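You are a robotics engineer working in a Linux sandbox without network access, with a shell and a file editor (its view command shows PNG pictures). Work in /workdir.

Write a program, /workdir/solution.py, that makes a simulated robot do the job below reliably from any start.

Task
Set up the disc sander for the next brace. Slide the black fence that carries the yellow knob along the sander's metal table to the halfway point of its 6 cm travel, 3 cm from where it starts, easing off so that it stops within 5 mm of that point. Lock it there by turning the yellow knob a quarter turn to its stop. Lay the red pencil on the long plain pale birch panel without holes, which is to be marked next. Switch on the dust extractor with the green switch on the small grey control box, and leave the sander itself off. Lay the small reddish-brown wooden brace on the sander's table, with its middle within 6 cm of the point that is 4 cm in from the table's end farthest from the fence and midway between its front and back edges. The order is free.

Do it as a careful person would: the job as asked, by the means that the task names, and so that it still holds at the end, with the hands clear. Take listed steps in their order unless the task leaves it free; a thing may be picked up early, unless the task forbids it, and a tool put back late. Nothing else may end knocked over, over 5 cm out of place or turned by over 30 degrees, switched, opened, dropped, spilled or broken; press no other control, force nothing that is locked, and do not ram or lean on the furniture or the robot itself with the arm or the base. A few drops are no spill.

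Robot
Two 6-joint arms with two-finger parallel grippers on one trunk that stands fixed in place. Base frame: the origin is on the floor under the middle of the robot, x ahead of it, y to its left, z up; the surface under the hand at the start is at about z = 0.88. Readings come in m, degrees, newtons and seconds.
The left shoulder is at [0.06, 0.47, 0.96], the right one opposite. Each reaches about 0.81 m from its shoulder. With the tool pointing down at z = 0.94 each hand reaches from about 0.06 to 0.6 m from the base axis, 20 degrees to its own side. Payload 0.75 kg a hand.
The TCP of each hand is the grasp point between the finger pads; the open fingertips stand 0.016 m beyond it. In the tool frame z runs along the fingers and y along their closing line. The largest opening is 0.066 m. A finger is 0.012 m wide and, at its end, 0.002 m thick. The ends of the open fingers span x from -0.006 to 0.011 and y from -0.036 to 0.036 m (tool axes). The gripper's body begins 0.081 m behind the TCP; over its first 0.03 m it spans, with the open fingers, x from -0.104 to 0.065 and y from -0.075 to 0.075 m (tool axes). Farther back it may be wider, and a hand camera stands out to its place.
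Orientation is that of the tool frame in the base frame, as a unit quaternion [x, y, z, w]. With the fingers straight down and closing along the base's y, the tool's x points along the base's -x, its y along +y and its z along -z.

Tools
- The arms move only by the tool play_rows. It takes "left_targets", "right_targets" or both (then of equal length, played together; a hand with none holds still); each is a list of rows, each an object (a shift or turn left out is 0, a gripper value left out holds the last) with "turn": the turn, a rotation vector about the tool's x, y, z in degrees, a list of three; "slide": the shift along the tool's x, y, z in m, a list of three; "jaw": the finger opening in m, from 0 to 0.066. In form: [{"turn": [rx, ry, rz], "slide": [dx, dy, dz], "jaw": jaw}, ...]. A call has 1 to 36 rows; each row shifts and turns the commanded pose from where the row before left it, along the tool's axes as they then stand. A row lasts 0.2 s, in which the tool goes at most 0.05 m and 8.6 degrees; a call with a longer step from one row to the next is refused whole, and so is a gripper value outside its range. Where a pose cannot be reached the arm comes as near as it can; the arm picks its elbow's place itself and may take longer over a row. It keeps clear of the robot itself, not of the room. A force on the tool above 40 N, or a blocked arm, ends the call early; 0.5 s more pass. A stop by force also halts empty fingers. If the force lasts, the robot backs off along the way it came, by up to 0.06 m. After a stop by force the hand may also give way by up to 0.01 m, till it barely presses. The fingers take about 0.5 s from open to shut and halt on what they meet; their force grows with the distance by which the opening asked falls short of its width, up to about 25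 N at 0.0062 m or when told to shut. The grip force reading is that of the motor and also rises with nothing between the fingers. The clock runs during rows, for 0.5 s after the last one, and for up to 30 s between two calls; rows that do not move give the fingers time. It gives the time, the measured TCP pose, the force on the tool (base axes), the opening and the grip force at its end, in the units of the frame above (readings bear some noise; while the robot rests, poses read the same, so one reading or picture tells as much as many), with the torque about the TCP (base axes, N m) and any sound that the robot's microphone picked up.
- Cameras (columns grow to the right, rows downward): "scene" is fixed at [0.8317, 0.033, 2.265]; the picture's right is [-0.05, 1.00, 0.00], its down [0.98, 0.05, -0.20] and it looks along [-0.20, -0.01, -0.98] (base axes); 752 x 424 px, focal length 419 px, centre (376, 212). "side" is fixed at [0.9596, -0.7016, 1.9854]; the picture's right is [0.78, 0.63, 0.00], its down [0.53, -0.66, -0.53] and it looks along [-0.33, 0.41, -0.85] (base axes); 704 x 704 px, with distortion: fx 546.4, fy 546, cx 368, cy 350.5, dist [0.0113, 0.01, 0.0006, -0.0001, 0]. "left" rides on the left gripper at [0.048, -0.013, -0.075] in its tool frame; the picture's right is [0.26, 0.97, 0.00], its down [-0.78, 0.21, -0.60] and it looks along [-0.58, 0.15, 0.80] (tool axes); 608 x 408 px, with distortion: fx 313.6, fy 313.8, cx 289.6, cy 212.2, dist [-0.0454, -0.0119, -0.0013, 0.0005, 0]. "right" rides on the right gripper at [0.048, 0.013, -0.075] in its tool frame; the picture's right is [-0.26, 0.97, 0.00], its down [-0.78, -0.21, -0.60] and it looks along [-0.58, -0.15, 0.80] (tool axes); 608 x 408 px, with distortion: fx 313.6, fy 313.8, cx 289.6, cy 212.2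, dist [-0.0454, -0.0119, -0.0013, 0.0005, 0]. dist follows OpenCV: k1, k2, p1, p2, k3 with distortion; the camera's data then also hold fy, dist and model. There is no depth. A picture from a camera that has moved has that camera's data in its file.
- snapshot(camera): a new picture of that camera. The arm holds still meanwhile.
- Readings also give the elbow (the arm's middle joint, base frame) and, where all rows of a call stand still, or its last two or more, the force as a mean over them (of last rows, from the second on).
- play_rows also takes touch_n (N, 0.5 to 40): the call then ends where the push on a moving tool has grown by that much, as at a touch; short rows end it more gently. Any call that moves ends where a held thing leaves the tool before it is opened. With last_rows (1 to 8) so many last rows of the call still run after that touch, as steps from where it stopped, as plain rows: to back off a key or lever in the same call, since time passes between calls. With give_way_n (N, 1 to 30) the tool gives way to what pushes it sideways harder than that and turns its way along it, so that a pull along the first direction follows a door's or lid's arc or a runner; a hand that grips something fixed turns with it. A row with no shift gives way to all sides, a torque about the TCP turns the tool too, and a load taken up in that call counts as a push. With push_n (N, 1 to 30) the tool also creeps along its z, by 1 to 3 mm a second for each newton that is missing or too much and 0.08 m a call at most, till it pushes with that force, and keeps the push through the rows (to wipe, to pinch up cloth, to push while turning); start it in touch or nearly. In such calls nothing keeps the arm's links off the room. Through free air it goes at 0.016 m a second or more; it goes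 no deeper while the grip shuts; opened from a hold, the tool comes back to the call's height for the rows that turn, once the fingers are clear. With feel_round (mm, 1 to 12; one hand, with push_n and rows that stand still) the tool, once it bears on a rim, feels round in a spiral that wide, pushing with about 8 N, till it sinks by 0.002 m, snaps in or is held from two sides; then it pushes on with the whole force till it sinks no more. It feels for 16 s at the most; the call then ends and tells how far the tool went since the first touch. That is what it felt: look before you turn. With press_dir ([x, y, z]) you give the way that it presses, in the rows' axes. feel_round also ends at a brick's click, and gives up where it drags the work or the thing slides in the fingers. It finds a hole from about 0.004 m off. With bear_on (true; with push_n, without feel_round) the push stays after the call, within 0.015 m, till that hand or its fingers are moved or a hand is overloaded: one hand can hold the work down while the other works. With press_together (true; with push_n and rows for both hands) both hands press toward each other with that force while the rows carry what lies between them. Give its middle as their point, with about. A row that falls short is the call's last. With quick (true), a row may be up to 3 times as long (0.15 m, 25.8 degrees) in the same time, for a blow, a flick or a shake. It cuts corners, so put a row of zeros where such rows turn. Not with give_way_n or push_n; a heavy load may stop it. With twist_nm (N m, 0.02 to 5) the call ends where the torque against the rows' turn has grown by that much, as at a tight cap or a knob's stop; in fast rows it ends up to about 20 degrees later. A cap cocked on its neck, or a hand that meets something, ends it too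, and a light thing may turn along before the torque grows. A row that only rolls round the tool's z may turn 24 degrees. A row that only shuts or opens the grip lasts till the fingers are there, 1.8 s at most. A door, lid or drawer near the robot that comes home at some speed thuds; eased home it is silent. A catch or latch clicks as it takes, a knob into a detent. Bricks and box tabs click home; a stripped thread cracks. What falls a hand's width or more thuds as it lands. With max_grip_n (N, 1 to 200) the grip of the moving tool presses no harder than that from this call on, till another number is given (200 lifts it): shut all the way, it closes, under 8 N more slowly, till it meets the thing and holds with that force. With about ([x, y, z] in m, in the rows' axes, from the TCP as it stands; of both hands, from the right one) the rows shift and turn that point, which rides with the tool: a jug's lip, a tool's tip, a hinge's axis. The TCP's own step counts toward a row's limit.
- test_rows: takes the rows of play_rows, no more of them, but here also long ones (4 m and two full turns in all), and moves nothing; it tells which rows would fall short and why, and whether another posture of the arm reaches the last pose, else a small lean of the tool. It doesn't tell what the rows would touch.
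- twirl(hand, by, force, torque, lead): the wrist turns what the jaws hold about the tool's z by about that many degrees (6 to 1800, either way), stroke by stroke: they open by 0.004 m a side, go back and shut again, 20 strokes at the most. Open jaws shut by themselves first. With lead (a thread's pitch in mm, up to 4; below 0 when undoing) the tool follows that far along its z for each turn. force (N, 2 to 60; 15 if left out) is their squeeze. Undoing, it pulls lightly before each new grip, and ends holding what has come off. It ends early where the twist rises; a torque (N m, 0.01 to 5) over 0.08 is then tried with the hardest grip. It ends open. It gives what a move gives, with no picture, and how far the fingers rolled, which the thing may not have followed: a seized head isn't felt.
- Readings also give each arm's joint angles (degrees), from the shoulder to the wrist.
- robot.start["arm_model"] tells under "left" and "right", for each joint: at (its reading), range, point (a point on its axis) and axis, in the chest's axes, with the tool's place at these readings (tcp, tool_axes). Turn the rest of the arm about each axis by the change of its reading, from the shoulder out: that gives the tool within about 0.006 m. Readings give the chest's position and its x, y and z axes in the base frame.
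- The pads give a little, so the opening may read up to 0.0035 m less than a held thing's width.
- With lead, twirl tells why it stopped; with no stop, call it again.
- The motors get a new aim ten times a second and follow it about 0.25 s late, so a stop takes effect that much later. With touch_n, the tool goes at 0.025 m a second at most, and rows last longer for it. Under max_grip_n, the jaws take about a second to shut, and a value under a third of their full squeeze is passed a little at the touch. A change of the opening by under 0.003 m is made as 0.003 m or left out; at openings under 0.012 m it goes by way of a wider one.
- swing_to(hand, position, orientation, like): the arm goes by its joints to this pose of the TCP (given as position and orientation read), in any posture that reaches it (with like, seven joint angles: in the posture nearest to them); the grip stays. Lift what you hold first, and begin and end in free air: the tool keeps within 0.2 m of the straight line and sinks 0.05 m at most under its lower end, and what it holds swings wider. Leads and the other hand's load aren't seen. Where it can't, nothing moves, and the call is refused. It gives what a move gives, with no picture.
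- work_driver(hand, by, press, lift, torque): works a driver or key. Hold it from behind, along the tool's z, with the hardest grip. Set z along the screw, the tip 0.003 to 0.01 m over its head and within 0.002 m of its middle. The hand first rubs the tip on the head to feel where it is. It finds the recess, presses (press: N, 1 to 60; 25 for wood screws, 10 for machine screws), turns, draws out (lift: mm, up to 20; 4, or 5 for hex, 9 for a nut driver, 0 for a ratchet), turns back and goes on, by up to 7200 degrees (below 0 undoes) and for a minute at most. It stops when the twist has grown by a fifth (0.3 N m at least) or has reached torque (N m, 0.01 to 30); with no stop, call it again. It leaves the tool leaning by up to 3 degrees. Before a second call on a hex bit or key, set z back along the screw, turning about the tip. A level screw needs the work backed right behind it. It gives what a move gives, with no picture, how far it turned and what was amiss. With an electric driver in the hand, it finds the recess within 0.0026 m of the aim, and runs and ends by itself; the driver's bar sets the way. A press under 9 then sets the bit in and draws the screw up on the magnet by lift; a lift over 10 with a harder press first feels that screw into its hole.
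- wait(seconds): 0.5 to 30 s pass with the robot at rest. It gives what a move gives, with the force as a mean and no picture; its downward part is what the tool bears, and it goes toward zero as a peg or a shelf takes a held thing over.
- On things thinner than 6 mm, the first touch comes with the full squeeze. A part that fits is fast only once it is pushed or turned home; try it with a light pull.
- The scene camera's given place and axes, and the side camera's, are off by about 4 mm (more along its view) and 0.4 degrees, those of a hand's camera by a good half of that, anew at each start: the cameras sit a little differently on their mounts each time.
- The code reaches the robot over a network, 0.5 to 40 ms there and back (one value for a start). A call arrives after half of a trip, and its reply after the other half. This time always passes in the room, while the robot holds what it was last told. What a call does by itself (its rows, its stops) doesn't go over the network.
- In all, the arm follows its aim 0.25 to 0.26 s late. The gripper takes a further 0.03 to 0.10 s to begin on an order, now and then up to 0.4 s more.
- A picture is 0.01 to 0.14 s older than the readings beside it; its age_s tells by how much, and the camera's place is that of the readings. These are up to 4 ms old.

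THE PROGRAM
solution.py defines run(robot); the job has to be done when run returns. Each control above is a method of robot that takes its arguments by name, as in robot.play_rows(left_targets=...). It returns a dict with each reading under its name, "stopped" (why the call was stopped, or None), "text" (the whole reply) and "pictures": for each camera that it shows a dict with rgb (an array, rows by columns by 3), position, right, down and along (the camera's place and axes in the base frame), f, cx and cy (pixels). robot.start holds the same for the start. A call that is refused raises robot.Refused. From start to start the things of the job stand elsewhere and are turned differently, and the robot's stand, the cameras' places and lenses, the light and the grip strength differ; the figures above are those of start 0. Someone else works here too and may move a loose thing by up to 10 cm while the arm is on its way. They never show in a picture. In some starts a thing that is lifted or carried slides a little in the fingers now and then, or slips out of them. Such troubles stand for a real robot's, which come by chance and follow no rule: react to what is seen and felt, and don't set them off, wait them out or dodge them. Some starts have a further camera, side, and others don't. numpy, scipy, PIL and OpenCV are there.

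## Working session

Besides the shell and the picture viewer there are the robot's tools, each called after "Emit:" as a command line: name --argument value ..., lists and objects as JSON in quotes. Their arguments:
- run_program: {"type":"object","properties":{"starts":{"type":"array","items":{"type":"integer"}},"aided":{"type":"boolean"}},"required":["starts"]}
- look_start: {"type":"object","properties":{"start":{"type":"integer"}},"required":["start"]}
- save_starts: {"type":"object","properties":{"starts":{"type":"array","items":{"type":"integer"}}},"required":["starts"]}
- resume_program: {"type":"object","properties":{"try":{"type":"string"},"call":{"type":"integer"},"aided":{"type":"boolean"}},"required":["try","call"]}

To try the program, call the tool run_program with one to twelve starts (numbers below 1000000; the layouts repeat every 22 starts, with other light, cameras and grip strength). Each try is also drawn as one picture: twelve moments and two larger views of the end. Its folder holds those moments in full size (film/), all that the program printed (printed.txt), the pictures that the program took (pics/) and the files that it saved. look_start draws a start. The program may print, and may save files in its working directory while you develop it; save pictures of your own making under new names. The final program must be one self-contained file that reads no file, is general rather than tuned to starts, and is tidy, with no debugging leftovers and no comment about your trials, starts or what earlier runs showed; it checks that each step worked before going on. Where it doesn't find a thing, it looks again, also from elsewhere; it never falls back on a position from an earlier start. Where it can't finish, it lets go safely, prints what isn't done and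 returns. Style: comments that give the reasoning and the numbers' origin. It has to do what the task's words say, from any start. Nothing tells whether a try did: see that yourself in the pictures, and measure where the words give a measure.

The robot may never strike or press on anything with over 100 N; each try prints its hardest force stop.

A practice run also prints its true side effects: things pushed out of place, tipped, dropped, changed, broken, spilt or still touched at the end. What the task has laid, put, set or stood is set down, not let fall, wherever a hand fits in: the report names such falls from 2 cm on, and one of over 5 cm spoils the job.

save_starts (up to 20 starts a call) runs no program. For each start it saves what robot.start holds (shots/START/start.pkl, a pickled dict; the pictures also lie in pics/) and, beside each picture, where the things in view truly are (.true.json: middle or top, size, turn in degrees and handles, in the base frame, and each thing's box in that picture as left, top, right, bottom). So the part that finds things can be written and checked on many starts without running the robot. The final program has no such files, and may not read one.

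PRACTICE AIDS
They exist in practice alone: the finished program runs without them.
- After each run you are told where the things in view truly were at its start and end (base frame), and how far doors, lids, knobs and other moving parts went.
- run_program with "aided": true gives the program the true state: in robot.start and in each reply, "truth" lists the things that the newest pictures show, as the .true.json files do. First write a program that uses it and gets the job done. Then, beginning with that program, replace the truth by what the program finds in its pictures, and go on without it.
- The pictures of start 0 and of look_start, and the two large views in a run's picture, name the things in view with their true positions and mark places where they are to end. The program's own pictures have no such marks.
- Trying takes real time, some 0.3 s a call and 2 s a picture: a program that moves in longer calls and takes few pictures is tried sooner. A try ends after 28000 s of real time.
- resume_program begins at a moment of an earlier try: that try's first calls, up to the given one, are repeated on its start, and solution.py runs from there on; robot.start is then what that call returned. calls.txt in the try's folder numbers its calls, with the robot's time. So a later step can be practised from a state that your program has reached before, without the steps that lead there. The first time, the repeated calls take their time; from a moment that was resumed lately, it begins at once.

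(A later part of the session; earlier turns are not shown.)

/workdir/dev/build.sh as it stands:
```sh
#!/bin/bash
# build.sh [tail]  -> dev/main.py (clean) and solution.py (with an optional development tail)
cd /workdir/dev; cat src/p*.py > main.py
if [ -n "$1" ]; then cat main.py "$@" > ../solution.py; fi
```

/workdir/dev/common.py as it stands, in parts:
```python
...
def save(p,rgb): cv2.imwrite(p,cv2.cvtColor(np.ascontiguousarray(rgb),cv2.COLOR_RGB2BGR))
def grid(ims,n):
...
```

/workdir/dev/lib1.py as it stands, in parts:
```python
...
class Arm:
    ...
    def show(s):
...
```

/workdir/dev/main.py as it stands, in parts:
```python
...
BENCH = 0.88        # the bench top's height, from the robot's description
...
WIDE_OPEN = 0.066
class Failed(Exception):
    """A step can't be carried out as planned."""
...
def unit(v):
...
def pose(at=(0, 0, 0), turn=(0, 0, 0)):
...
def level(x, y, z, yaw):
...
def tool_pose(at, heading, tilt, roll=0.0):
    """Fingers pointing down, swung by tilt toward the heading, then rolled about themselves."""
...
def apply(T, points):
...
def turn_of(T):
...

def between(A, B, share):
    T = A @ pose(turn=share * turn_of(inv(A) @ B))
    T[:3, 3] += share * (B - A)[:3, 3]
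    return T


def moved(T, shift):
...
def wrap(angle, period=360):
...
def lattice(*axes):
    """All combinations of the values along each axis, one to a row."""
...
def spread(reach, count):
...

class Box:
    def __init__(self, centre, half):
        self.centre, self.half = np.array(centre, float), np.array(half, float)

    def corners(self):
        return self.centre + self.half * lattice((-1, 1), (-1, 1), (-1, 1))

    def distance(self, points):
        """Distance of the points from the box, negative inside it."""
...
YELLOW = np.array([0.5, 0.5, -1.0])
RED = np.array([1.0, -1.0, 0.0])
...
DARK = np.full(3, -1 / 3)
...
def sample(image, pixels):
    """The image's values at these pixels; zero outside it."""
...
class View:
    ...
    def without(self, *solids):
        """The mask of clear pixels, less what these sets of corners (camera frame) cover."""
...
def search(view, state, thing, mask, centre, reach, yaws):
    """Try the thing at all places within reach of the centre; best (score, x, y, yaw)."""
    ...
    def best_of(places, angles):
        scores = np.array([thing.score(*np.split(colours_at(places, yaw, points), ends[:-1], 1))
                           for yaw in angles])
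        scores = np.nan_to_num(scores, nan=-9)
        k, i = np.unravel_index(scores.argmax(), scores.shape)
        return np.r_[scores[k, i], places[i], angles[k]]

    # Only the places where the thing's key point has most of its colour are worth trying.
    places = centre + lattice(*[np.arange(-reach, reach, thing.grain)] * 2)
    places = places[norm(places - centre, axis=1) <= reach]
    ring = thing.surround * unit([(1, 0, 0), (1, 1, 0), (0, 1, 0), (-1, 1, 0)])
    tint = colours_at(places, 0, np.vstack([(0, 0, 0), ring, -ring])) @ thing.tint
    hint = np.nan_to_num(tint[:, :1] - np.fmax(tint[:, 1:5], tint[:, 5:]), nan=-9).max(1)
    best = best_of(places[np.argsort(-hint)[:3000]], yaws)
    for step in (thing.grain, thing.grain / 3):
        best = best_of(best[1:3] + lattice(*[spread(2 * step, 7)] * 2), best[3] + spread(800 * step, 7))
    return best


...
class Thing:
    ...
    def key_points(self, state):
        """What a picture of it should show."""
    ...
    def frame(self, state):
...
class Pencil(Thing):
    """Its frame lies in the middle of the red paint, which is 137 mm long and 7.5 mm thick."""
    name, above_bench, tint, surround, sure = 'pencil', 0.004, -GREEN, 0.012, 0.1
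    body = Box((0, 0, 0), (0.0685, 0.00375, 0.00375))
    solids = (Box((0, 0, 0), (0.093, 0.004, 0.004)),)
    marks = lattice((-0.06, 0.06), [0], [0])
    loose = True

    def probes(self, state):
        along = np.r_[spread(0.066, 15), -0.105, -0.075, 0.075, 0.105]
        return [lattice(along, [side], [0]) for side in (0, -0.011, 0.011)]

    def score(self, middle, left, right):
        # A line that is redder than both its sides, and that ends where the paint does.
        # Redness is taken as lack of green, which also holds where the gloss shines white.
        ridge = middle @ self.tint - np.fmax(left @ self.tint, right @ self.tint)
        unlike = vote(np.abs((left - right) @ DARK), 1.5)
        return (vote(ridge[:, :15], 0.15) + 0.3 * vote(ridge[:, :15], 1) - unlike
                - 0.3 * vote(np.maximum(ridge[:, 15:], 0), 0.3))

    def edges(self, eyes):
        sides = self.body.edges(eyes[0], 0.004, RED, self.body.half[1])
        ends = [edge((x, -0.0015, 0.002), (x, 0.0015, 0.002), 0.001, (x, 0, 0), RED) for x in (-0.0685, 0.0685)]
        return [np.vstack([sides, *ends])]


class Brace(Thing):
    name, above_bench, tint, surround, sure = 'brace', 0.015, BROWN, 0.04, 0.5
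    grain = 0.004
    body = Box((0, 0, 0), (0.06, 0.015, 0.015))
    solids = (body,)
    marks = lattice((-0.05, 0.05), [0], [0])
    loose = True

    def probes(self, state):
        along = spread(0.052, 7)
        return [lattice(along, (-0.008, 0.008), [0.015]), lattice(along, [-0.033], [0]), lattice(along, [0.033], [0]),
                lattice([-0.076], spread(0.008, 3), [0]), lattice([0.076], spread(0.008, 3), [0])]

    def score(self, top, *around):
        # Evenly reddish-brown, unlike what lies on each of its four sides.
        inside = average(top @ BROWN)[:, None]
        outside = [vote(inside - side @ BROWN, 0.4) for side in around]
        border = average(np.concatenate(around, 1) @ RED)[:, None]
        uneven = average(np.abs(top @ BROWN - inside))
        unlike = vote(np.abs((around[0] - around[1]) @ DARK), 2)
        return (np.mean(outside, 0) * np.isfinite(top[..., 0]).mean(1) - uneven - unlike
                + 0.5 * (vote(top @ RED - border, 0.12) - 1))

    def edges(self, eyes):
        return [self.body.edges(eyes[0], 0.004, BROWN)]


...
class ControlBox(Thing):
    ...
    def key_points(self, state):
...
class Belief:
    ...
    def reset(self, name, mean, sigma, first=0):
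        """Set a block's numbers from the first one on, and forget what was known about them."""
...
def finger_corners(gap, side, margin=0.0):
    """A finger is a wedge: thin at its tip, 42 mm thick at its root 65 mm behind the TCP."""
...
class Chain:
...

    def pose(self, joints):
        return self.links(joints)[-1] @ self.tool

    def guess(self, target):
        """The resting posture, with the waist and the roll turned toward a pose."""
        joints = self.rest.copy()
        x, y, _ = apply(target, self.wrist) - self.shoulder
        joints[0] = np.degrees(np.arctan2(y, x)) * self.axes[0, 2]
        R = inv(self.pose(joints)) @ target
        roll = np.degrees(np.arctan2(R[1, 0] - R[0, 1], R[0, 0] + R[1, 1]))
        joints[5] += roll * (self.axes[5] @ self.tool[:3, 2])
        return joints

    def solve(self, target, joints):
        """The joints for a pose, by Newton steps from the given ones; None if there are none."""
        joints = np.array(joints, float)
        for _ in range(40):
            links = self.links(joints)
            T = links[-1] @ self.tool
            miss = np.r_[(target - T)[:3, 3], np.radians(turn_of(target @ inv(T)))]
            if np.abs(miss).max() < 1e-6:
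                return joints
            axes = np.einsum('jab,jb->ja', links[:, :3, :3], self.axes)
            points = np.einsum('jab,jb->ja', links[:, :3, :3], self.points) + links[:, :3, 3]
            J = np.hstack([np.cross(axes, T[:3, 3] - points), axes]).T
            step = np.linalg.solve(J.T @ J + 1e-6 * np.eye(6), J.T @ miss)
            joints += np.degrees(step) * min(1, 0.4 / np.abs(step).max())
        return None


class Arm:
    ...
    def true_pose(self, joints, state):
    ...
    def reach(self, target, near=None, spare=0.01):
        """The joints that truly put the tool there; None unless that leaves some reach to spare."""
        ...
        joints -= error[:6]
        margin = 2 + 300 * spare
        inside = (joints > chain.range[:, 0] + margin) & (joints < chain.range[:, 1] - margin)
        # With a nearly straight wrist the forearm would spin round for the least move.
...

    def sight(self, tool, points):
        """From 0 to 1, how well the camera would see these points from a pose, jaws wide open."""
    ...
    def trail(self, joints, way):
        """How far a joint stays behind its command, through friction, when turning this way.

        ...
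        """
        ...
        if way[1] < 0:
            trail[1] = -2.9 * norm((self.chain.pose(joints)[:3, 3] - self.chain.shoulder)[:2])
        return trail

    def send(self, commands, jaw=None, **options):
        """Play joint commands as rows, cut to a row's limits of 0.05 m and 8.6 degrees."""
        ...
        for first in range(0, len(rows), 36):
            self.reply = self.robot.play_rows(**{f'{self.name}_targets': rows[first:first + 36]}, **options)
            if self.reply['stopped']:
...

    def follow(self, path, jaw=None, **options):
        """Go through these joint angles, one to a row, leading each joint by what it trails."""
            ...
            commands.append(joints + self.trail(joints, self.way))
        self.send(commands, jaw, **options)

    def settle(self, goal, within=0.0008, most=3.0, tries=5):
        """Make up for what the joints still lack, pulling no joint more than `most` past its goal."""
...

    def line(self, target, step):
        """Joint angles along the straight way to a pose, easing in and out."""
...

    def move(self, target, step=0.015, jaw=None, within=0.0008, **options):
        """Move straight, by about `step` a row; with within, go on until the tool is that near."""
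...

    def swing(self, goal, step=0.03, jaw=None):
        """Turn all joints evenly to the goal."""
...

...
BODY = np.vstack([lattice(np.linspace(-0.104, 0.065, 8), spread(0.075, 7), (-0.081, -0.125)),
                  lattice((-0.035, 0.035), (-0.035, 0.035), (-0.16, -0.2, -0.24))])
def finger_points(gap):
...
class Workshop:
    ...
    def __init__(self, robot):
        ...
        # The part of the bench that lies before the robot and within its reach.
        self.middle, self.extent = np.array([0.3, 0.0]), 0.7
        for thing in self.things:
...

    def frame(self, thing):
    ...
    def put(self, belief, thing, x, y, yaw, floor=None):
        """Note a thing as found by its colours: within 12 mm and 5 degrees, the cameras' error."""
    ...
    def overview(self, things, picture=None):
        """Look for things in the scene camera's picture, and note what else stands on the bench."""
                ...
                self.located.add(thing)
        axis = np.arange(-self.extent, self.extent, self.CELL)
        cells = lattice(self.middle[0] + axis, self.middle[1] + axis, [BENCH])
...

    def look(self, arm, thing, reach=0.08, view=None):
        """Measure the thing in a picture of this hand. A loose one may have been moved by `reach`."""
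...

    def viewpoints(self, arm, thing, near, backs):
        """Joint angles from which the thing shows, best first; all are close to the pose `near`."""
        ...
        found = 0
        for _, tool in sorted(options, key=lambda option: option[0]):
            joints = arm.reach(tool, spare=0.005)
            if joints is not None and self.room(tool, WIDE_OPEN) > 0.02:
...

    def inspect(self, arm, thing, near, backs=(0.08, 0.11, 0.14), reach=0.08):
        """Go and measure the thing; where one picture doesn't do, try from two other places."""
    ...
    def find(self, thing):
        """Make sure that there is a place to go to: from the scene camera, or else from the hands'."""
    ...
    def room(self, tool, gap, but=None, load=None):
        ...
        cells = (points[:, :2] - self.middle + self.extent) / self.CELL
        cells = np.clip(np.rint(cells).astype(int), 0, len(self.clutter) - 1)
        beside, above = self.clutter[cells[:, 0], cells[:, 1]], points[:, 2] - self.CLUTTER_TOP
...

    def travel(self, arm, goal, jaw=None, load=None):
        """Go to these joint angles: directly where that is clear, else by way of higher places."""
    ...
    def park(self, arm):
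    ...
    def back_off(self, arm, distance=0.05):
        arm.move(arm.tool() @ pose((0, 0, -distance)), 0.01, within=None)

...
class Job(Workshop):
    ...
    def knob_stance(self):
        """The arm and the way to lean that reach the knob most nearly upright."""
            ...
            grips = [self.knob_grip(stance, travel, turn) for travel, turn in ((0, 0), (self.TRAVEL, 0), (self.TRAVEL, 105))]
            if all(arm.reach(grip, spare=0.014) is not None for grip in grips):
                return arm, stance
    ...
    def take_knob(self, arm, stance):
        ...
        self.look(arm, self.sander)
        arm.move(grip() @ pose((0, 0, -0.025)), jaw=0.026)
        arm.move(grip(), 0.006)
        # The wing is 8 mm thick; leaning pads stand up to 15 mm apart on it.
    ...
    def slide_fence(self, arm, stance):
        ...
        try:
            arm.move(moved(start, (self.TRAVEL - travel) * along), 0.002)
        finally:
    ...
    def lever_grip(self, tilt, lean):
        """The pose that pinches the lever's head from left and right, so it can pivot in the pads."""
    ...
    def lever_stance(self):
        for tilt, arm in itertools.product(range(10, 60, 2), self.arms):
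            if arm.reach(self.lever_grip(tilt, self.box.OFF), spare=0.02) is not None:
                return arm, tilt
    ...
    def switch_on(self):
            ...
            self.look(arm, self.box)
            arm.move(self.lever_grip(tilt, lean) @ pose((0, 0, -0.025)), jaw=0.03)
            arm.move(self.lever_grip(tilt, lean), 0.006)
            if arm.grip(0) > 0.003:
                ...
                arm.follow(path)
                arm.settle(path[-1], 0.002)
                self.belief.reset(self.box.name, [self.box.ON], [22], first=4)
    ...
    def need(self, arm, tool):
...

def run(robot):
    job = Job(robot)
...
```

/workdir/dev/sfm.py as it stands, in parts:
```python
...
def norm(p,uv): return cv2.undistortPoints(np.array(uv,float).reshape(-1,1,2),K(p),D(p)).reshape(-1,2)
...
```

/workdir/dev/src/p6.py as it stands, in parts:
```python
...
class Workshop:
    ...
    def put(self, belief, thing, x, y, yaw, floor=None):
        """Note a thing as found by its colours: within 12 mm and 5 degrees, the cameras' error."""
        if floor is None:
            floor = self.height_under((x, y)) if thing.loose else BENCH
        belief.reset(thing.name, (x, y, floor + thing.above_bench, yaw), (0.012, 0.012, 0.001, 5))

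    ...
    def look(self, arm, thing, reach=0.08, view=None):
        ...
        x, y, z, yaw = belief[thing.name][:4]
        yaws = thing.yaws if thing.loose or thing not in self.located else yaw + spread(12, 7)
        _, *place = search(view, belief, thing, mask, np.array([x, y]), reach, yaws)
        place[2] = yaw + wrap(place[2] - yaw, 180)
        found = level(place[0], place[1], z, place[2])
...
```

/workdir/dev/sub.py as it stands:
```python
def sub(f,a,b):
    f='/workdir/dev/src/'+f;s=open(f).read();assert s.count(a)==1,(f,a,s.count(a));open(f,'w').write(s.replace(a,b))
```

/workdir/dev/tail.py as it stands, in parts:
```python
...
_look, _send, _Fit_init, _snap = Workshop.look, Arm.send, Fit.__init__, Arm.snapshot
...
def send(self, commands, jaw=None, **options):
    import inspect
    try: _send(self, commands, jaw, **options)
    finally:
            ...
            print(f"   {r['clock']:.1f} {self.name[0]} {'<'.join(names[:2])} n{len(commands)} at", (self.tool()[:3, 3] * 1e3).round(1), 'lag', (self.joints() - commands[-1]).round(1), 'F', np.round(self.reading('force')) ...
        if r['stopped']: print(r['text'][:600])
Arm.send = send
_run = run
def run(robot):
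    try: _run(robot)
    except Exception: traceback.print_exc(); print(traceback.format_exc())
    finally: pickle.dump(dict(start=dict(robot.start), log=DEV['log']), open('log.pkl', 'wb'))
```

View /workdir/pics/a.png

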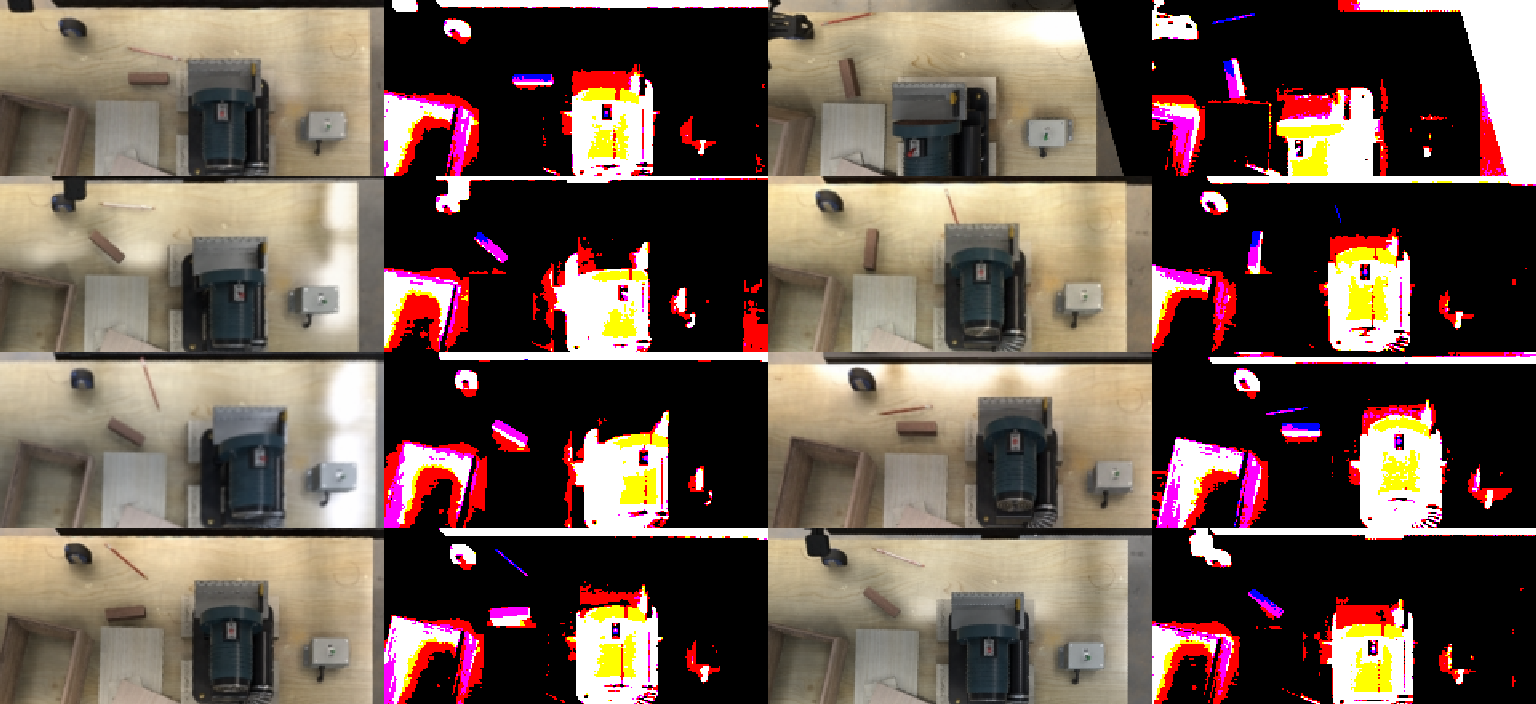

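```bash
cd /workdir/dev; python - <<'E'
from sub import sub
def between_marks(f,a,b,new):
    f='/workdir/dev/src/'+f;s=open(f).read();i=s.index(a);k=s.index(b,i) if b else len(s);open(f,'w').write(s[:i]+new+s[k:])
between_marks('p5.py','    def settle(self','    def line(self','''    def settle(self, target, within, tries=4):
        """Nudge the tool until it is this near the target.

        To turn the shoulder back, its command would have to cross 2 degrees of friction,
        which it doesn't do finely. So the other joints make up for it then.
        """
        weights = np.r_[1, 1, 1, [0.1] * 3]     # a degree of turn counts like 2 mm
        for _ in range(tries):
            joints, miss = self.joints(), pose_miss(target, self.tool())
            if norm(miss[:3]) < within:
                return
            J = self.chain.pose_and_slopes(joints)[1] * weights[:, None]
            for _ in range(2):
                step = np.degrees(np.linalg.solve(J.T @ J + 2e-3 * np.eye(6), J.T @ (weights * miss)))
                if step[1] * self.way[1] >= 0:
                    break
                J[:, 1] = 0
            way = np.where(np.abs(step) > 0.05, np.sign(step), self.way)
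            step = np.clip(step, -1, 1) + 0.5 * (self.trail(joints, way) - self.trail(joints, self.way))
            self.way = way
            self.send([self.command + step / 2, self.command + step])

''')
between_marks('p5.py','    def pose(self, joints):','    def guess','''    def pose(self, joints):
        return self.links(joints)[-1] @ self.tool

    def pose_and_slopes(self, joints):
        """The tool's pose, and its shift and turn for each radian of each joint."""
        links = self.links(joints)
        T = links[-1] @ self.tool
        axes = np.einsum('jab,jb->ja', links[:, :3, :3], self.axes)
        points = np.einsum('jab,jb->ja', links[:, :3, :3], self.points) + links[:, :3, 3]
        return T, np.hstack([np.cross(axes, T[:3, 3] - points), axes]).T

''')
between_marks('p5.py','''            links = self.links(joints)
            T = links[-1] @ self.tool
            miss''','            step = np.linalg.solve(J.T @ J + 1e-6','''            T, J = self.pose_and_slopes(joints)
            miss = pose_miss(target, T)
            if np.abs(miss).max() < 1e-6:
                return joints
''')
sub('p1.py','''def between(A, B, share):''','''def pose_miss(target, T):
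    """The shift, and the turn in radians, that take T to the target."""
    return np.r_[(target - T)[:3, 3], np.radians(turn_of(target @ inv(T)))]


def between(A, B, share):''')
sub('p5.py',"-2.9 * norm((self.chain.pose(joints)[:3, 3] - self.chain.shoulder)[:2])","-6.5 * norm((self.chain.pose(joints)[:3, 3] - self.chain.shoulder)[:2]) ** 2")
between_marks('p5.py','    def move(self','    def swing','''    def move(self, target, step=0.012, jaw=None, within=None):
        """Move straight, by about `step` a row; with within, go on until the tool is that near."""
        self.follow(self.line(target, step), jaw)
        if within:
            self.settle(target, within)

''')
sub('p5.py','def send(self, commands, jaw=None, **options):','def send(self, commands, jaw=None):')
sub('p5.py',"rows[first:first + 36]}, **options)","rows[first:first + 36]})")
sub('p5.py','def follow(self, path, jaw=None, **options):','def follow(self, path, jaw=None):')
sub('p5.py','self.send(commands, jaw, **options)','self.send(commands, jaw)')
sub('p5.py','''        margin = 2 + 300 * spare
''','''        margin = min(2 + 300 * spare, 6)
''')
between_marks('p6.py','        axis = np.arange(-self.extent','    def look(','''        self.map_clutter(view)

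    def map_clutter(self, view):
        """How far each spot of the bench is from anything unknown: what is darker and less yellow."""
        to_camera, axis = inv(view.given_pose), np.arange(-self.extent, self.extent, self.CELL)
        cells = lattice(self.middle[0] + axis, self.middle[1] + axis, [BENCH])
        known = [apply(self.frame(thing), Box(box.centre, box.half + 0.012).corners())
                 for thing in self.located for box in thing.solids]
        known += [apply(arm.tool(), np.vstack([BODY, finger_points(WIDE_OPEN)])) for arm in self.arms]
        pixels = view.pixels(apply(to_camera, cells))
        seen = sample(view.without(*[apply(to_camera, corners) for corners in known]), pixels) > 0.99
        seen &= cells[:, 0] > 0.23          # nearer than that is the robot's own stand
        colours = sample(view.log, pixels)
        bench = np.median(colours[seen & (colours @ DARK < np.percentile(colours[seen] @ DARK, 30))], 0)
        clutter = seen & ((colours - bench) @ (DARK + 4 * RED - 2 * YELLOW) > 0.85)     # shadows stay under 0.7
        clutter = cv2.morphologyEx(clutter.reshape(len(axis), -1).astype(np.uint8), cv2.MORPH_OPEN, np.ones((3, 3)))
        self.clutter = self.CELL * cv2.distanceTransform(1 - clutter, cv2.DIST_L2, 5)

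''')
sub('p6.py',"arm.move(arm.tool() @ pose((0, 0, -distance)), 0.01, within=None)","arm.move(arm.tool() @ pose((0, 0, -distance)))")
sub('p6.py','''        for _, tool in sorted(options, key=lambda option: option[0]):
            joints = arm.reach(tool, spare=0.005)''','''        for _, tool in sorted(options, key=lambda option: option[0]):
            joints = arm.reach(tool, spare=0.02)''')
sub('p7.py','spare=0.014','spare=0.028')
sub('p7.py','''        arm.move(grip() @ pose((0, 0, -0.025)), jaw=0.026)
        arm.move(grip(), 0.006)''','''        arm.move(grip() @ pose((0, 0, -0.018)), 0.005, jaw=0.028, within=0.003)
        arm.move(grip(), 0.003, within=0.0015)''')
sub('p7.py',"arm.move(moved(start, (self.TRAVEL - travel) * along), 0.002)","arm.move(moved(start, (self.TRAVEL - travel) * along), 0.002, within=0.003)")
sub('p7.py',"self.lever_grip(tilt, self.box.OFF), spare=0.02)","self.lever_grip(tilt, self.box.OFF), spare=0.05)")
sub('p7.py','''            arm.move(self.lever_grip(tilt, lean) @ pose((0, 0, -0.025)), jaw=0.03)
            arm.move(self.lever_grip(tilt, lean), 0.006)''','''            arm.move(self.lever_grip(tilt, lean), 0.005, jaw=0.03, within=0.002)''')
sub('p7.py','''                arm.settle(path[-1], 0.002)''','''                arm.settle(self.lever_grip(tilt, self.box.ON), 0.003)''')
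between_marks('p7.py','def run(robot):',None,'')
s=open('src/p7.py').read().rstrip('\n')+'''

    # ----- brace and pencil

    def grips(self, thing):
        """Ways to hold a long thing across its middle: (cost, the tool's pose in its frame)."""
        for heading, tilt, along in itertools.product((0, 180), thing.tilts, thing.grip_places):
            tool = tool_pose((along, 0, 0), heading, tilt) @ pose((-0.004, 0, -0.01))      # the pads' middle
            lowest = apply(tool, finger_corners(0, 1))[:, 2].min()
            rise = thing.tip_height - thing.above_bench - lowest
            yield abs(tilt) / 30 + abs(along) / 0.02, tool @ pose((0, 0, rise / tool[2, 2]))

    def brace_goal(self):
        """4 cm in from the table's end that is far from the fence, midway across."""
        table = self.sander.table
        return self.frame(self.sander) @ pose(table.centre + (0, 0.04 - table.half[1], table.half[2] + self.brace.above_bench))

    def brace_rests(self):
        # Along the table is the tidiest. Turned, it is kept 15 mm from the disc and moved toward the front.
        for turn, inward in itertools.product((0, 15, -15, 30, -30, 45, -45, 60, -60), (0.015, 0)):
            half_across = 0.06 * abs(np.sin(np.radians(turn))) + 0.015
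            shift = min(-0.005, 0.039 - half_across)
            yield abs(turn) / 40 + (0.015 - inward) * 20, self.brace_goal() @ level(shift, inward, 0, 90 + turn)

    def pencil_rests(self):
        # Only the panel's near end is bare and in reach. Across it, a little askew, the pencil has most margin.
        for turn, along in itertools.product((15, -15, 0, 30, -30), (0, -0.015)):
            yield abs(abs(turn) - 15) / 30 - along * 30, self.frame(self.panel) @ level(along, 0, self.pencil.above_bench, 90 + turn)

    def in_place(self, thing):
        if thing is self.brace:
            offset = (inv(self.brace_goal()) @ self.frame(thing))[:3, 3]
            return norm(offset[:2]) < 0.05 and abs(offset[2]) < 0.008       # 6 cm are allowed
        ends = apply(inv(self.frame(self.panel)) @ self.frame(thing), thing.marks)
        return ends[:, 0].min() > -0.055 and np.abs(ends[:, 1]).max() < 0.093

    def strain(self, arm, tool, thing):
        """The cost of working at this pose: next to none with room around the hand and reach to spare."""
        if arm.reach(tool, spare=0.015) is None or arm.reach(self.above(arm, tool), spare=0.008) is None:
            return np.inf
        stretched = arm.reach(tool, spare=0.03) is None
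        room = min(self.room(at, thing.opening, thing) for at in (tool, self.above(arm, tool)))
        return 0.5 * stretched + 100 * max(0, 0.015 - room) + 200 * max(0, -room)

    def above(self, arm, tool):
        """35 mm over a pose, and a little toward the shoulder to save reach."""
        inward = unit((arm.chain.shoulder - tool[:3, 3]) * (1, 1, 0))
        return moved(tool, 0.008 * inward + (0, 0, 0.035))

    def best_rest(self, arm, thing, grip, rests):
        return min(((cost + self.strain(arm, rest @ grip, thing), rest) for cost, rest in rests), key=first)

    def plan(self, thing, arms, rests):
        """The arm and grip that suit both where the thing lies and where it is to lie."""
        best = (np.inf, None, None)
        options = [(cost + self.strain(arm, self.frame(thing) @ grip, thing), arm, grip)
                   for arm in arms for cost, grip in self.grips(thing)]
        for cost, arm, grip in sorted(options, key=first):
            if cost < best[0]:
                best = min(best, (cost + self.best_rest(arm, thing, grip, rests)[0], arm, grip), key=first)
        if best[1] is None:
            raise Failed(f'no grip on the {thing.name} is within reach')
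        return best[1:]

    def pick(self, arm, thing, rests):
        """Take the thing, having looked once more from close by; it may have been moved meanwhile."""
        for _ in range(4):
            _, grip = self.plan(thing, [arm], rests)
            planned = self.frame(thing) @ grip
            if not self.inspect(arm, thing, planned, (0.11, 0.14, 0.08), reach=0.14):
                self.located.discard(thing)
                raise Failed(f'the {thing.name} is not where it was seen')
            if norm(pose_miss(self.frame(thing) @ grip, planned) * (1, 1, 1, 0.1, 0.1, 0.1)) > 0.025:
                continue
            planned = self.frame(thing) @ grip
            self.travel(arm, self.need(arm, self.above(arm, planned)), WIDE_OPEN)
            if self.look(arm, thing, 0.14) and norm(pose_miss(self.frame(thing) @ grip, planned)[:3]) < 0.01:
                break
        else:
            raise Failed(f'the {thing.name} does not stay where it is seen')
        self.lower(arm, self.frame(thing) @ grip, thing.opening)
        # The pads may read up to 3.5 mm less than the thing is thick.
        if not -0.005 < arm.grip(0) - 2 * thing.body.half[1] < 0.004:
            raise Failed(f'the fingers missed the {thing.name}')
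        self.located.discard(thing)
        return grip

    def lower(self, arm, tool, jaw=None):
        """Line up in free air, then sink to 1.5 mm beyond the pose; the soft joints take that up."""
        arm.move(moved(tool, (0, 0, 0.016)), 0.006, jaw, within=0.003)
        arm.move(moved(tool, (0, 0, -0.0015)), 0.003)
        short = (arm.tool() - tool)[2, 3]
        if short > 0.0015:
            arm.settle(moved(arm.tool(), (0, 0, -min(short, 0.004))), 0.001, tries=1)

    def carry(self, arm, thing, grip, rests):
        load = apply(inv(grip), lattice(spread(thing.solids[0].half[0], 7), *[spread(thing.body.half[1], 2)] * 2))
        rest = self.best_rest(arm, thing, grip, rests)[1]
        arm.move(self.above(arm, arm.tool()), 0.008)
        self.travel(arm, self.need(arm, self.above(arm, rest @ grip)), load=load)
        self.lower(arm, rest @ grip)
        self.put(self.belief, thing, *rest[:2, 3], turn_of(rest)[2], rest[2, 3] - thing.above_bench)
        arm.grip(thing.opening - 0.006)
        arm.move(self.above(arm, arm.tool()), 0.008)
        self.located.add(thing)
        return rest

    def lay(self, thing, base, rests):
        """Lay the thing on the base at one of its rests."""
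        self.find(base)
        self.find(thing)
        arm, grip = self.plan(thing, self.arms, list(rests()))
        # The base is measured first, while the fingers are empty and out of the picture's way.
        place = self.best_rest(arm, thing, grip, list(rests()))[1] @ grip
        if not self.inspect(arm, base, place, (0.13, 0.1, 0.16)):
            self.located.discard(base)
            raise Failed(f'the {base.name} does not show clearly')
        grip = self.pick(arm, thing, list(rests()))
        rest = self.carry(arm, thing, grip, list(rests()))
        if not self.inspect(arm, thing, rest @ grip, (0.1, 0.07, 0.13)):
            self.located.discard(thing)
            raise Failed(f'the {thing.name} is not where it was laid')
        if not self.in_place(thing):
            raise Failed(f'the {thing.name} lies off its place')

    def lay_brace(self):
        self.lay(self.brace, self.sander, self.brace_rests)

    def lay_pencil(self):
        self.lay(self.pencil, self.panel, self.pencil_rests)


def run(robot):
    job = Job(robot)
    job.overview(job.things, robot.start['pictures']['scene'])
    for step in (job.set_fence, job.switch_on, job.lay_brace, job.lay_pencil):
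        try:
            step()
        except Failed as trouble:
            print(trouble)
        for arm in job.arms:
            job.park(arm)
'''
open('src/p7.py','w').write(s)
sub('p1.py','''class Box:''','''def first(items):
    return items[0]


class Box:''')
sub('p3.py','''    marks = lattice((-0.06, 0.06), [0], [0])
    loose = True
''','''    marks = lattice((-0.06, 0.06), [0], [0])
    loose = True
    # It is so thin that the fingertips go down to the bench, and lean little.
    opening, tip_height, tilts, grip_places = 0.028, 0.0, (0, 10, -10, 20, -20, 35), (0, -0.015, 0.015, -0.03, 0.03)
''')
sub('p3.py','''    marks = lattice((-0.05, 0.05), [0], [0])
    loose = True
''','''    marks = lattice((-0.05, 0.05), [0], [0])
    loose = True
    # The sander's table is reached only with a leaning hand, so the brace is taken with that lean.
    opening, tip_height, tilts, grip_places = 0.052, 0.008, range(0, 46, 5), (0, -0.015, 0.015)
''')
s=open('tail.py').read()
s=s.replace("def send(self, commands, jaw=None, **options):","def send(self, commands, jaw=None):").replace("_send(self, commands, jaw, **options)","_send(self, commands, jaw)").replace("        if r['stopped']: print(r['text'][:600])\n","").replace("traceback.print_exc(); ","")
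open('tail.py','w').write(s)
E
cat >> sub.py <<'E'
def between_marks(f,a,b,new):
    f='/workdir/dev/src/'+f;s=open(f).read();i=s.index(a);k=s.index(b,i) if b else len(s);open(f,'w').write(s[:i]+new+s[k:])
E
./build.sh tail.py
cat > t_plan.py <<'E'
import sys,time,types
from main import *
from common import *
np.set_printoptions(suppress=True,linewidth=200,precision=2)
ims=[]
def ht(T): return f"h{np.degrees(np.arctan2(-T[1,0],-T[0,0])):.0f} t{np.degrees(np.arcsin(-T[2,0])):.0f}"
for i in map(int,sys.argv[1:]):
    s,T=load(i);t0=time.time();job=Job(types.SimpleNamespace(start=s));job.overview(job.things,s['pictures']['scene'])
    arm,st=job.knob_stance();a2,t2=job.lever_stance();job.belief.reset('sander',(.03,90),(1,1),4)
    out=f'{i} {len(job.located)} {arm.name[0]}{st[1]} {a2.name[0]}{t2}'
    for th,rests in((job.brace,job.brace_rests),(job.pencil,job.pencil_rests)):
        try: arm,g=job.plan(th,job.arms,list(rests()))
        except Failed as e: out+=str(e);continue
        c,r=job.best_rest(arm,th,g,list(rests()));P=job.frame(th)@g;Q=r@g
        vs=[[round(float(arm.sight(arm.true_pose(q,job.belief),x.key_points(job.belief))),2) for q in job.viewpoints(arm,x,at,(.12,.14,.09))][:1] for x,at in((th,P),(job.sander if th is job.brace else job.panel,Q))]
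        out+=f' | {th.name[:3]} {arm.name[0]} {ht(P)} dx{g[0,3]*1e3:.0f} room {job.room(P,th.opening,th)*1e3:.0f} -> {ht(Q)} room {job.room(Q,th.opening,th)*1e3:.0f} c{c:.1f} el{arm.reach(Q)[2]:.0f} {vs}'
    print(out,f'{time.time()-t0:.0f}s',flush=True)
    ims.append(np.dstack([np.clip(job.clutter*20000,0,255).astype(np.uint8)]*3)[100:240])
save('/workdir/pics/a.png',grid(ims,5))
E
python t_plan.py $(seq 0 21)
```

```text
0 5 l42 l22 | bra r h-89 t20 dx-0 room 13 -> h33 t20 room 8 c3.0 el44 [[0.99], [0.94]] | pen r h78 t0 dx4 room 28 -> h105 t0 room 48 c0.0 el63 [[1.0], [0.97]] 6s
1 4 l42 l26 | bra r h-0 t35 dx-4 room 56 -> h76 t35 room 8 c1.4 el52 [[1.0], [1.0]] | pen r h-24 t20 dx-1 room 20 -> h104 t20 room 14 c0.1 el56 [[1.0], [0.95]] 7s
2 5 r42 l28 | bra r h-78 t25 dx-1 room 18 -> h62 t25 room 7 c1.6 el52 [[1.0], [0.94]] | pen r h77 t0 dx4 room 27 -> h104 t0 room 52 c0.0 el66 [[1.0], [0.97]] 6s
3 5 r42 l26 | bra r h-7 t20 dx-0 room 48 -> h62 t20 room 8 c1.7 el48 [[1.0], [0.95]] | pen r h-90 t-20 dx9 room 56 -> h104 t-20 room 28 c0.0 el70 [[0.98], [1.0]] 6s
4 5 l40 l24 | bra r h73 t35 dx-4 room 47 -> h77 t35 room 8 c1.4 el49 [[0.98], [1.0]] | pen r h-69 t0 dx4 room 79 -> h104 t0 room 51 c0.0 el56 [[1.0], [0.96]] 6s
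5 4 r42 l30 | bra r h-0 t25 dx-1 room 73 -> h62 t25 room 7 c1.6 el53 [[0.98], [0.95]] | pen r h82 t0 dx4 room 62 -> h75 t0 room 22 c0.0 el64 [[1.0], [0.73]] 7s
6 5 r42 l26 | bra r h-68 t25 dx-1 room 55 -> h62 t25 room 7 c1.6 el52 [[0.99], [0.94]] | pen r h27 t0 dx4 room 27 -> h103 t0 room 42 c0.0 el66 [[1.0], [0.94]] 6s
7 5 r40 l24 | bra r h54 t20 dx-0 room 50 -> h60 t20 room 8 c1.7 el53 [[0.99], [0.94]] | pen r h85 t0 dx4 room 66 -> h105 t0 room 51 c0.0 el68 [[1.0], [0.95]] 6s
8 5 l40 l22 | bra r h-90 t30 dx-3 room 51 -> h62 t30 room 8 c1.4 el50 [[1.0], [0.94]] | pen r h51 t0 dx4 room 32 -> h103 t0 room 41 c0.0 el62 [[1.0], [0.97]] 6s
9 5 r28 l44 | bra r h7 t10 dx2 room 61 -> h48 t10 room 8 c1.8 el54 [[1.0], [0.92]] | pen r h-79 t0 dx4 room 85 -> h104 t0 room 37 c0.0 el68 [[1.0], [0.98]] 6s
10 5 r40 l30 | bra r h44 t20 dx-0 room 58 -> h63 t20 room 8 c1.7 el48 [[1.0], [0.96]] | pen r h-27 t0 dx4 room 31 -> h103 t0 room 42 c0.0 el67 [[1.0], [0.96]] 6s
11 4 r42 l22 | bra r h-0 t20 dx-0 room 81 -> h62 t20 room 8 c1.7 el48 [[1.0], [0.95]] | pen r h71 t0 dx4 room 48 -> h105 t0 room 22 c0.0 el68 [[1.0], [0.96]] 7s
12 5 l38 l20 | bra r h59 t30 dx-3 room 29 -> h57 t30 room 8 c1.4 el53 [[1.0], [0.95]] | pen r h19 t0 dx4 room 37 -> h103 t0 room 33 c0.0 el62 [[1.0], [0.96]] 6s
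13 5 l40 l22 | bra r h-83 t35 dx-4 room 36 -> h77 t35 room 8 c1.4 el49 [[0.99], [1.0]] | pen r h-84 t0 dx4 room 89 -> h105 t0 room 43 c0.0 el58 [[1.0], [0.96]] 6s
14 5 l40 l20 | bra r h-74 t25 dx14 room 3 -> h47 t25 room 8 c2.6 el41 [[0.99], [0.91]] | pen r h-24 t0 dx4 room 67 -> h102 t0 room 43 c0.0 el63 [[1.0], [0.94]] 5s
15 5 r40 l30 | bra r h90 t20 dx-0 room 20 -> h62 t20 room 8 c1.7 el50 [[1.0], [0.95]] | pen r h4 t0 dx4 room 47 -> h104 t0 room 43 c0.0 el69 [[1.0], [0.97]] 6s
16 5 r44 l28 | bra r h-56 t20 dx-0 room 11 -> h47 t20 room 8 c2.1 el51 [[0.99], [0.96]] | pen r h-77 t0 dx4 room 25 -> h104 t0 room 43 c0.0 el62 [[1.0], [0.95]] 6s
17 5 r40 l28 | bra r h-92 t20 dx-0 room 18 -> h61 t20 room 8 c1.7 el50 [[1.0], [0.94]] | pen r h-76 t0 dx4 room 60 -> h103 t0 room 47 c0.0 el66 [[1.0], [0.97]] 5s
18 5 l40 l22 | bra r h-78 t35 dx-4 room 34 -> h77 t35 room 8 c1.4 el52 [[0.99], [1.0]] | pen r h63 t0 dx4 room 58 -> h104 t0 room 46 c0.0 el65 [[1.0], [0.98]] 6s
19 5 r42 l28 | bra r h-76 t25 dx-1 room 25 -> h62 t25 room 7 c1.6 el52 [[1.0], [0.94]] | pen r h-63 t0 dx4 room 25 -> h101 t0 room 53 c0.0 el66 [[1.0], [0.97]] 6s
20 5 l34 l18 | bra r h-90 t35 dx-4 room 33 -> h47 t35 room 8 c1.8 el48 [[0.99], [1.0]] | pen r h98 t0 dx-4 room 20 -> h-90 t0 room 15 c0.5 el54 [[1.0], [0.53]] 5s
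21 5 l32 l18 | bra r h77 t45 dx-6 room 27 -> h77 t45 room 7 c1.2 el50 [[1.0], [1.0]] | pen r h-13 t0 dx4 room 49 -> h103 t0 room 53 c0.0 el54 [[1.0], [0.98]] 5s
```

```bash
cd /workdir/dev; python - <<'E'
from sub import *
sub('p2.py','''    places = centre + lattice(*[np.arange(-reach, reach, thing.grain)] * 2)
    places = places[norm(places - centre, axis=1) <= reach]
''','''    places = centre + lattice(*[np.arange(-r, r, thing.grain) for r in np.broadcast_to(reach, 2)])
''')
sub('p2.py','[:3000]','[:4000]')
sub('p6.py','''self.middle, self.extent = np.array([0.3, 0.0]), 0.7''','''self.middle, self.extent = np.array([0.52, 0.0]), np.array([0.3, 0.75])''')
sub('p6.py','''        to_camera, axis = inv(view.given_pose), np.arange(-self.extent, self.extent, self.CELL)
        cells = lattice(self.middle[0] + axis, self.middle[1] + axis, [BENCH])
''','''        to_camera = inv(view.given_pose)
        xs, ys = (middle + np.arange(-extent, extent, self.CELL) for middle, extent in zip(self.middle, self.extent))
        cells = lattice(xs, ys, [BENCH])
''')
sub('p6.py','''        seen &= cells[:, 0] > 0.23          # nearer than that is the robot's own stand
''','')
sub('p6.py','''        clutter = cv2.morphologyEx(clutter.reshape(len(axis), -1).astype(np.uint8), cv2.MORPH_OPEN, np.ones((3, 3)))
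''','''        clutter = cv2.morphologyEx(clutter.reshape(len(xs), -1).astype(np.uint8), cv2.MORPH_OPEN, np.ones((3, 3)))
        clutter[:3] = 0         # the bench's own front edge
''')
sub('p6.py','0, len(self.clutter) - 1)','0, np.array(self.clutter.shape) - 1)')
sub('p7.py','''        room = min(self.room(at, thing.opening, thing) for at in (tool, self.above(arm, tool)))
''','''        # Raised a little, so that the top which the thing lies on doesn't count as too near.
        room = min(self.room(at, thing.opening, thing) for at in (moved(tool, (0, 0, 0.007)), self.above(arm, tool)))
''')
E
./build.sh tail.py; cat > t_scene.py <<'E'
import sys,time,types
from main import *
import main
from common import *
np.set_printoptions(suppress=True,linewidth=200,precision=2)
ids=[int(a) for a in sys.argv[1:]] or range(40)
_s=main.search;R={}
def srch(view,state,thing,*a):
    R[thing.name]=b=_s(view,state,thing,*a);return b
main.search=srch;A={};ims=[]
for i in ids:
    s,T=load(i);dy=T['fence lock']['centre'][1]-.049
    job=Job(types.SimpleNamespace(start=s));job.overview(job.things,s['pictures']['scene'])
    for n,true in [('sander',[.483,.049+dy,0]),('control box',[.6,.27+dy,0]),('panel',[.576,-.345+dy,-1]),('brace',T['hardwood brace']['centre'][:2]+[T['hardwood brace']['yaw']]),('pencil',T['pencil']['centre'][:2]+[T['pencil']['yaw']])]:
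        b=R[n];e=norm(b[1:3]-true[:2])*1e3;a=abs(wrap(b[3]-true[2],180));A.setdefault(n,[]).append((b[0],e,a))
        if e>30 or a>12 or b[0]<.4: print(i,n,b,true,flush=True)
    ims.append(np.dstack([np.clip(job.clutter*20000,0,255).astype(np.uint8)]*3))
for n,a in A.items(): print(n,np.min(a,0),np.median(a,0),np.max(a,0))
save('/workdir/pics/a.png',grid(ims,5))
E
python t_scene.py
```

```text
7 control box [  1.08   0.59   0.22 -13.6 ] [0.6, 0.22000000000000003, 0]
7 pencil [ 0.13  0.29 -0.36 84.93] [0.301, -0.354, -95.0]
12 control box [  0.53   0.6    0.28 -12.8 ] [0.6, 0.27, 0]
23 control box [  0.93   0.6    0.27 -18.13] [0.6, 0.27, 0]
35 pencil [  0.38   0.26  -0.14 -82.27] [0.252, -0.135, -82.0]
sander [1.05 1.2  0.4 ] [1.1  7.38 1.8 ] [ 1.17 15.67  4.53]
control box [0.53 1.05 0.  ] [1.1  6.19 2.  ] [ 1.22 18.15 18.13]
panel [0.72 0.33 0.07] [0.93 9.1  0.6 ] [ 0.94 21.77  2.73]
brace [0.66 0.9  0.  ] [ 0.79 10.35  1.86] [ 0.9  20.92  8.13]
pencil [0.13 1.8  0.  ] [0.86 9.6  0.4 ] [ 1.09 27.28  2.67]
```

View /workdir/pics/a.png

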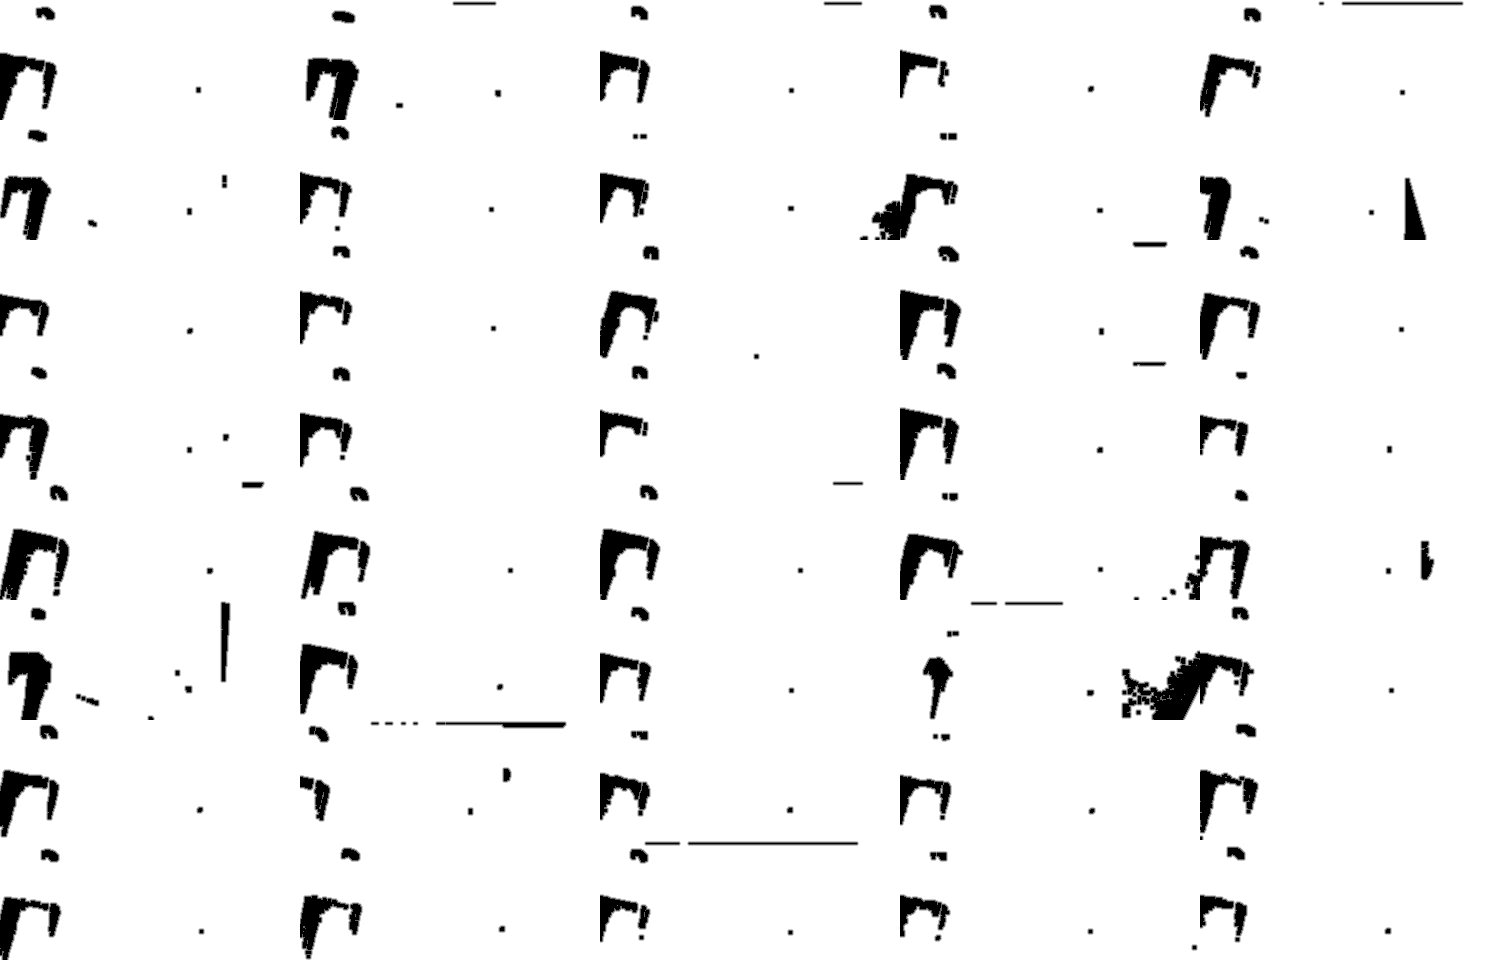

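```bash
cd /workdir/dev; python - <<'E'
from sub import *
sub('p6.py','''within 12 mm and 5 degrees, the cameras' error."""''','''to about 12 mm and 8 degrees."""''')
sub('p6.py','(0.012, 0.012, 0.001, 5))','(0.012, 0.012, 0.001, 8))')
sub('p6.py','''        yaws = thing.yaws if thing.loose or thing not in self.located else yaw + spread(12, 7)
        _, *place = search(view, belief, thing, mask, np.array([x, y]), reach, yaws)
''','''        _, *place = search(view, belief, thing, mask, np.array([x, y]), reach, thing.yaws)
''')
E
./build.sh tail.py; cat > show.sh <<'E'
#!/bin/bash
# show.sh RUN [pattern] : the log without plain motion lines
d=$(ls -d /workdir/runs/$1_* ); grep -v "^   [0-9.]* [lr] .*gap [0-9.]* $" $d/printed.txt | cut -c1-${2:-200}
E
chmod +x show.sh
```

```text
(no output)
```

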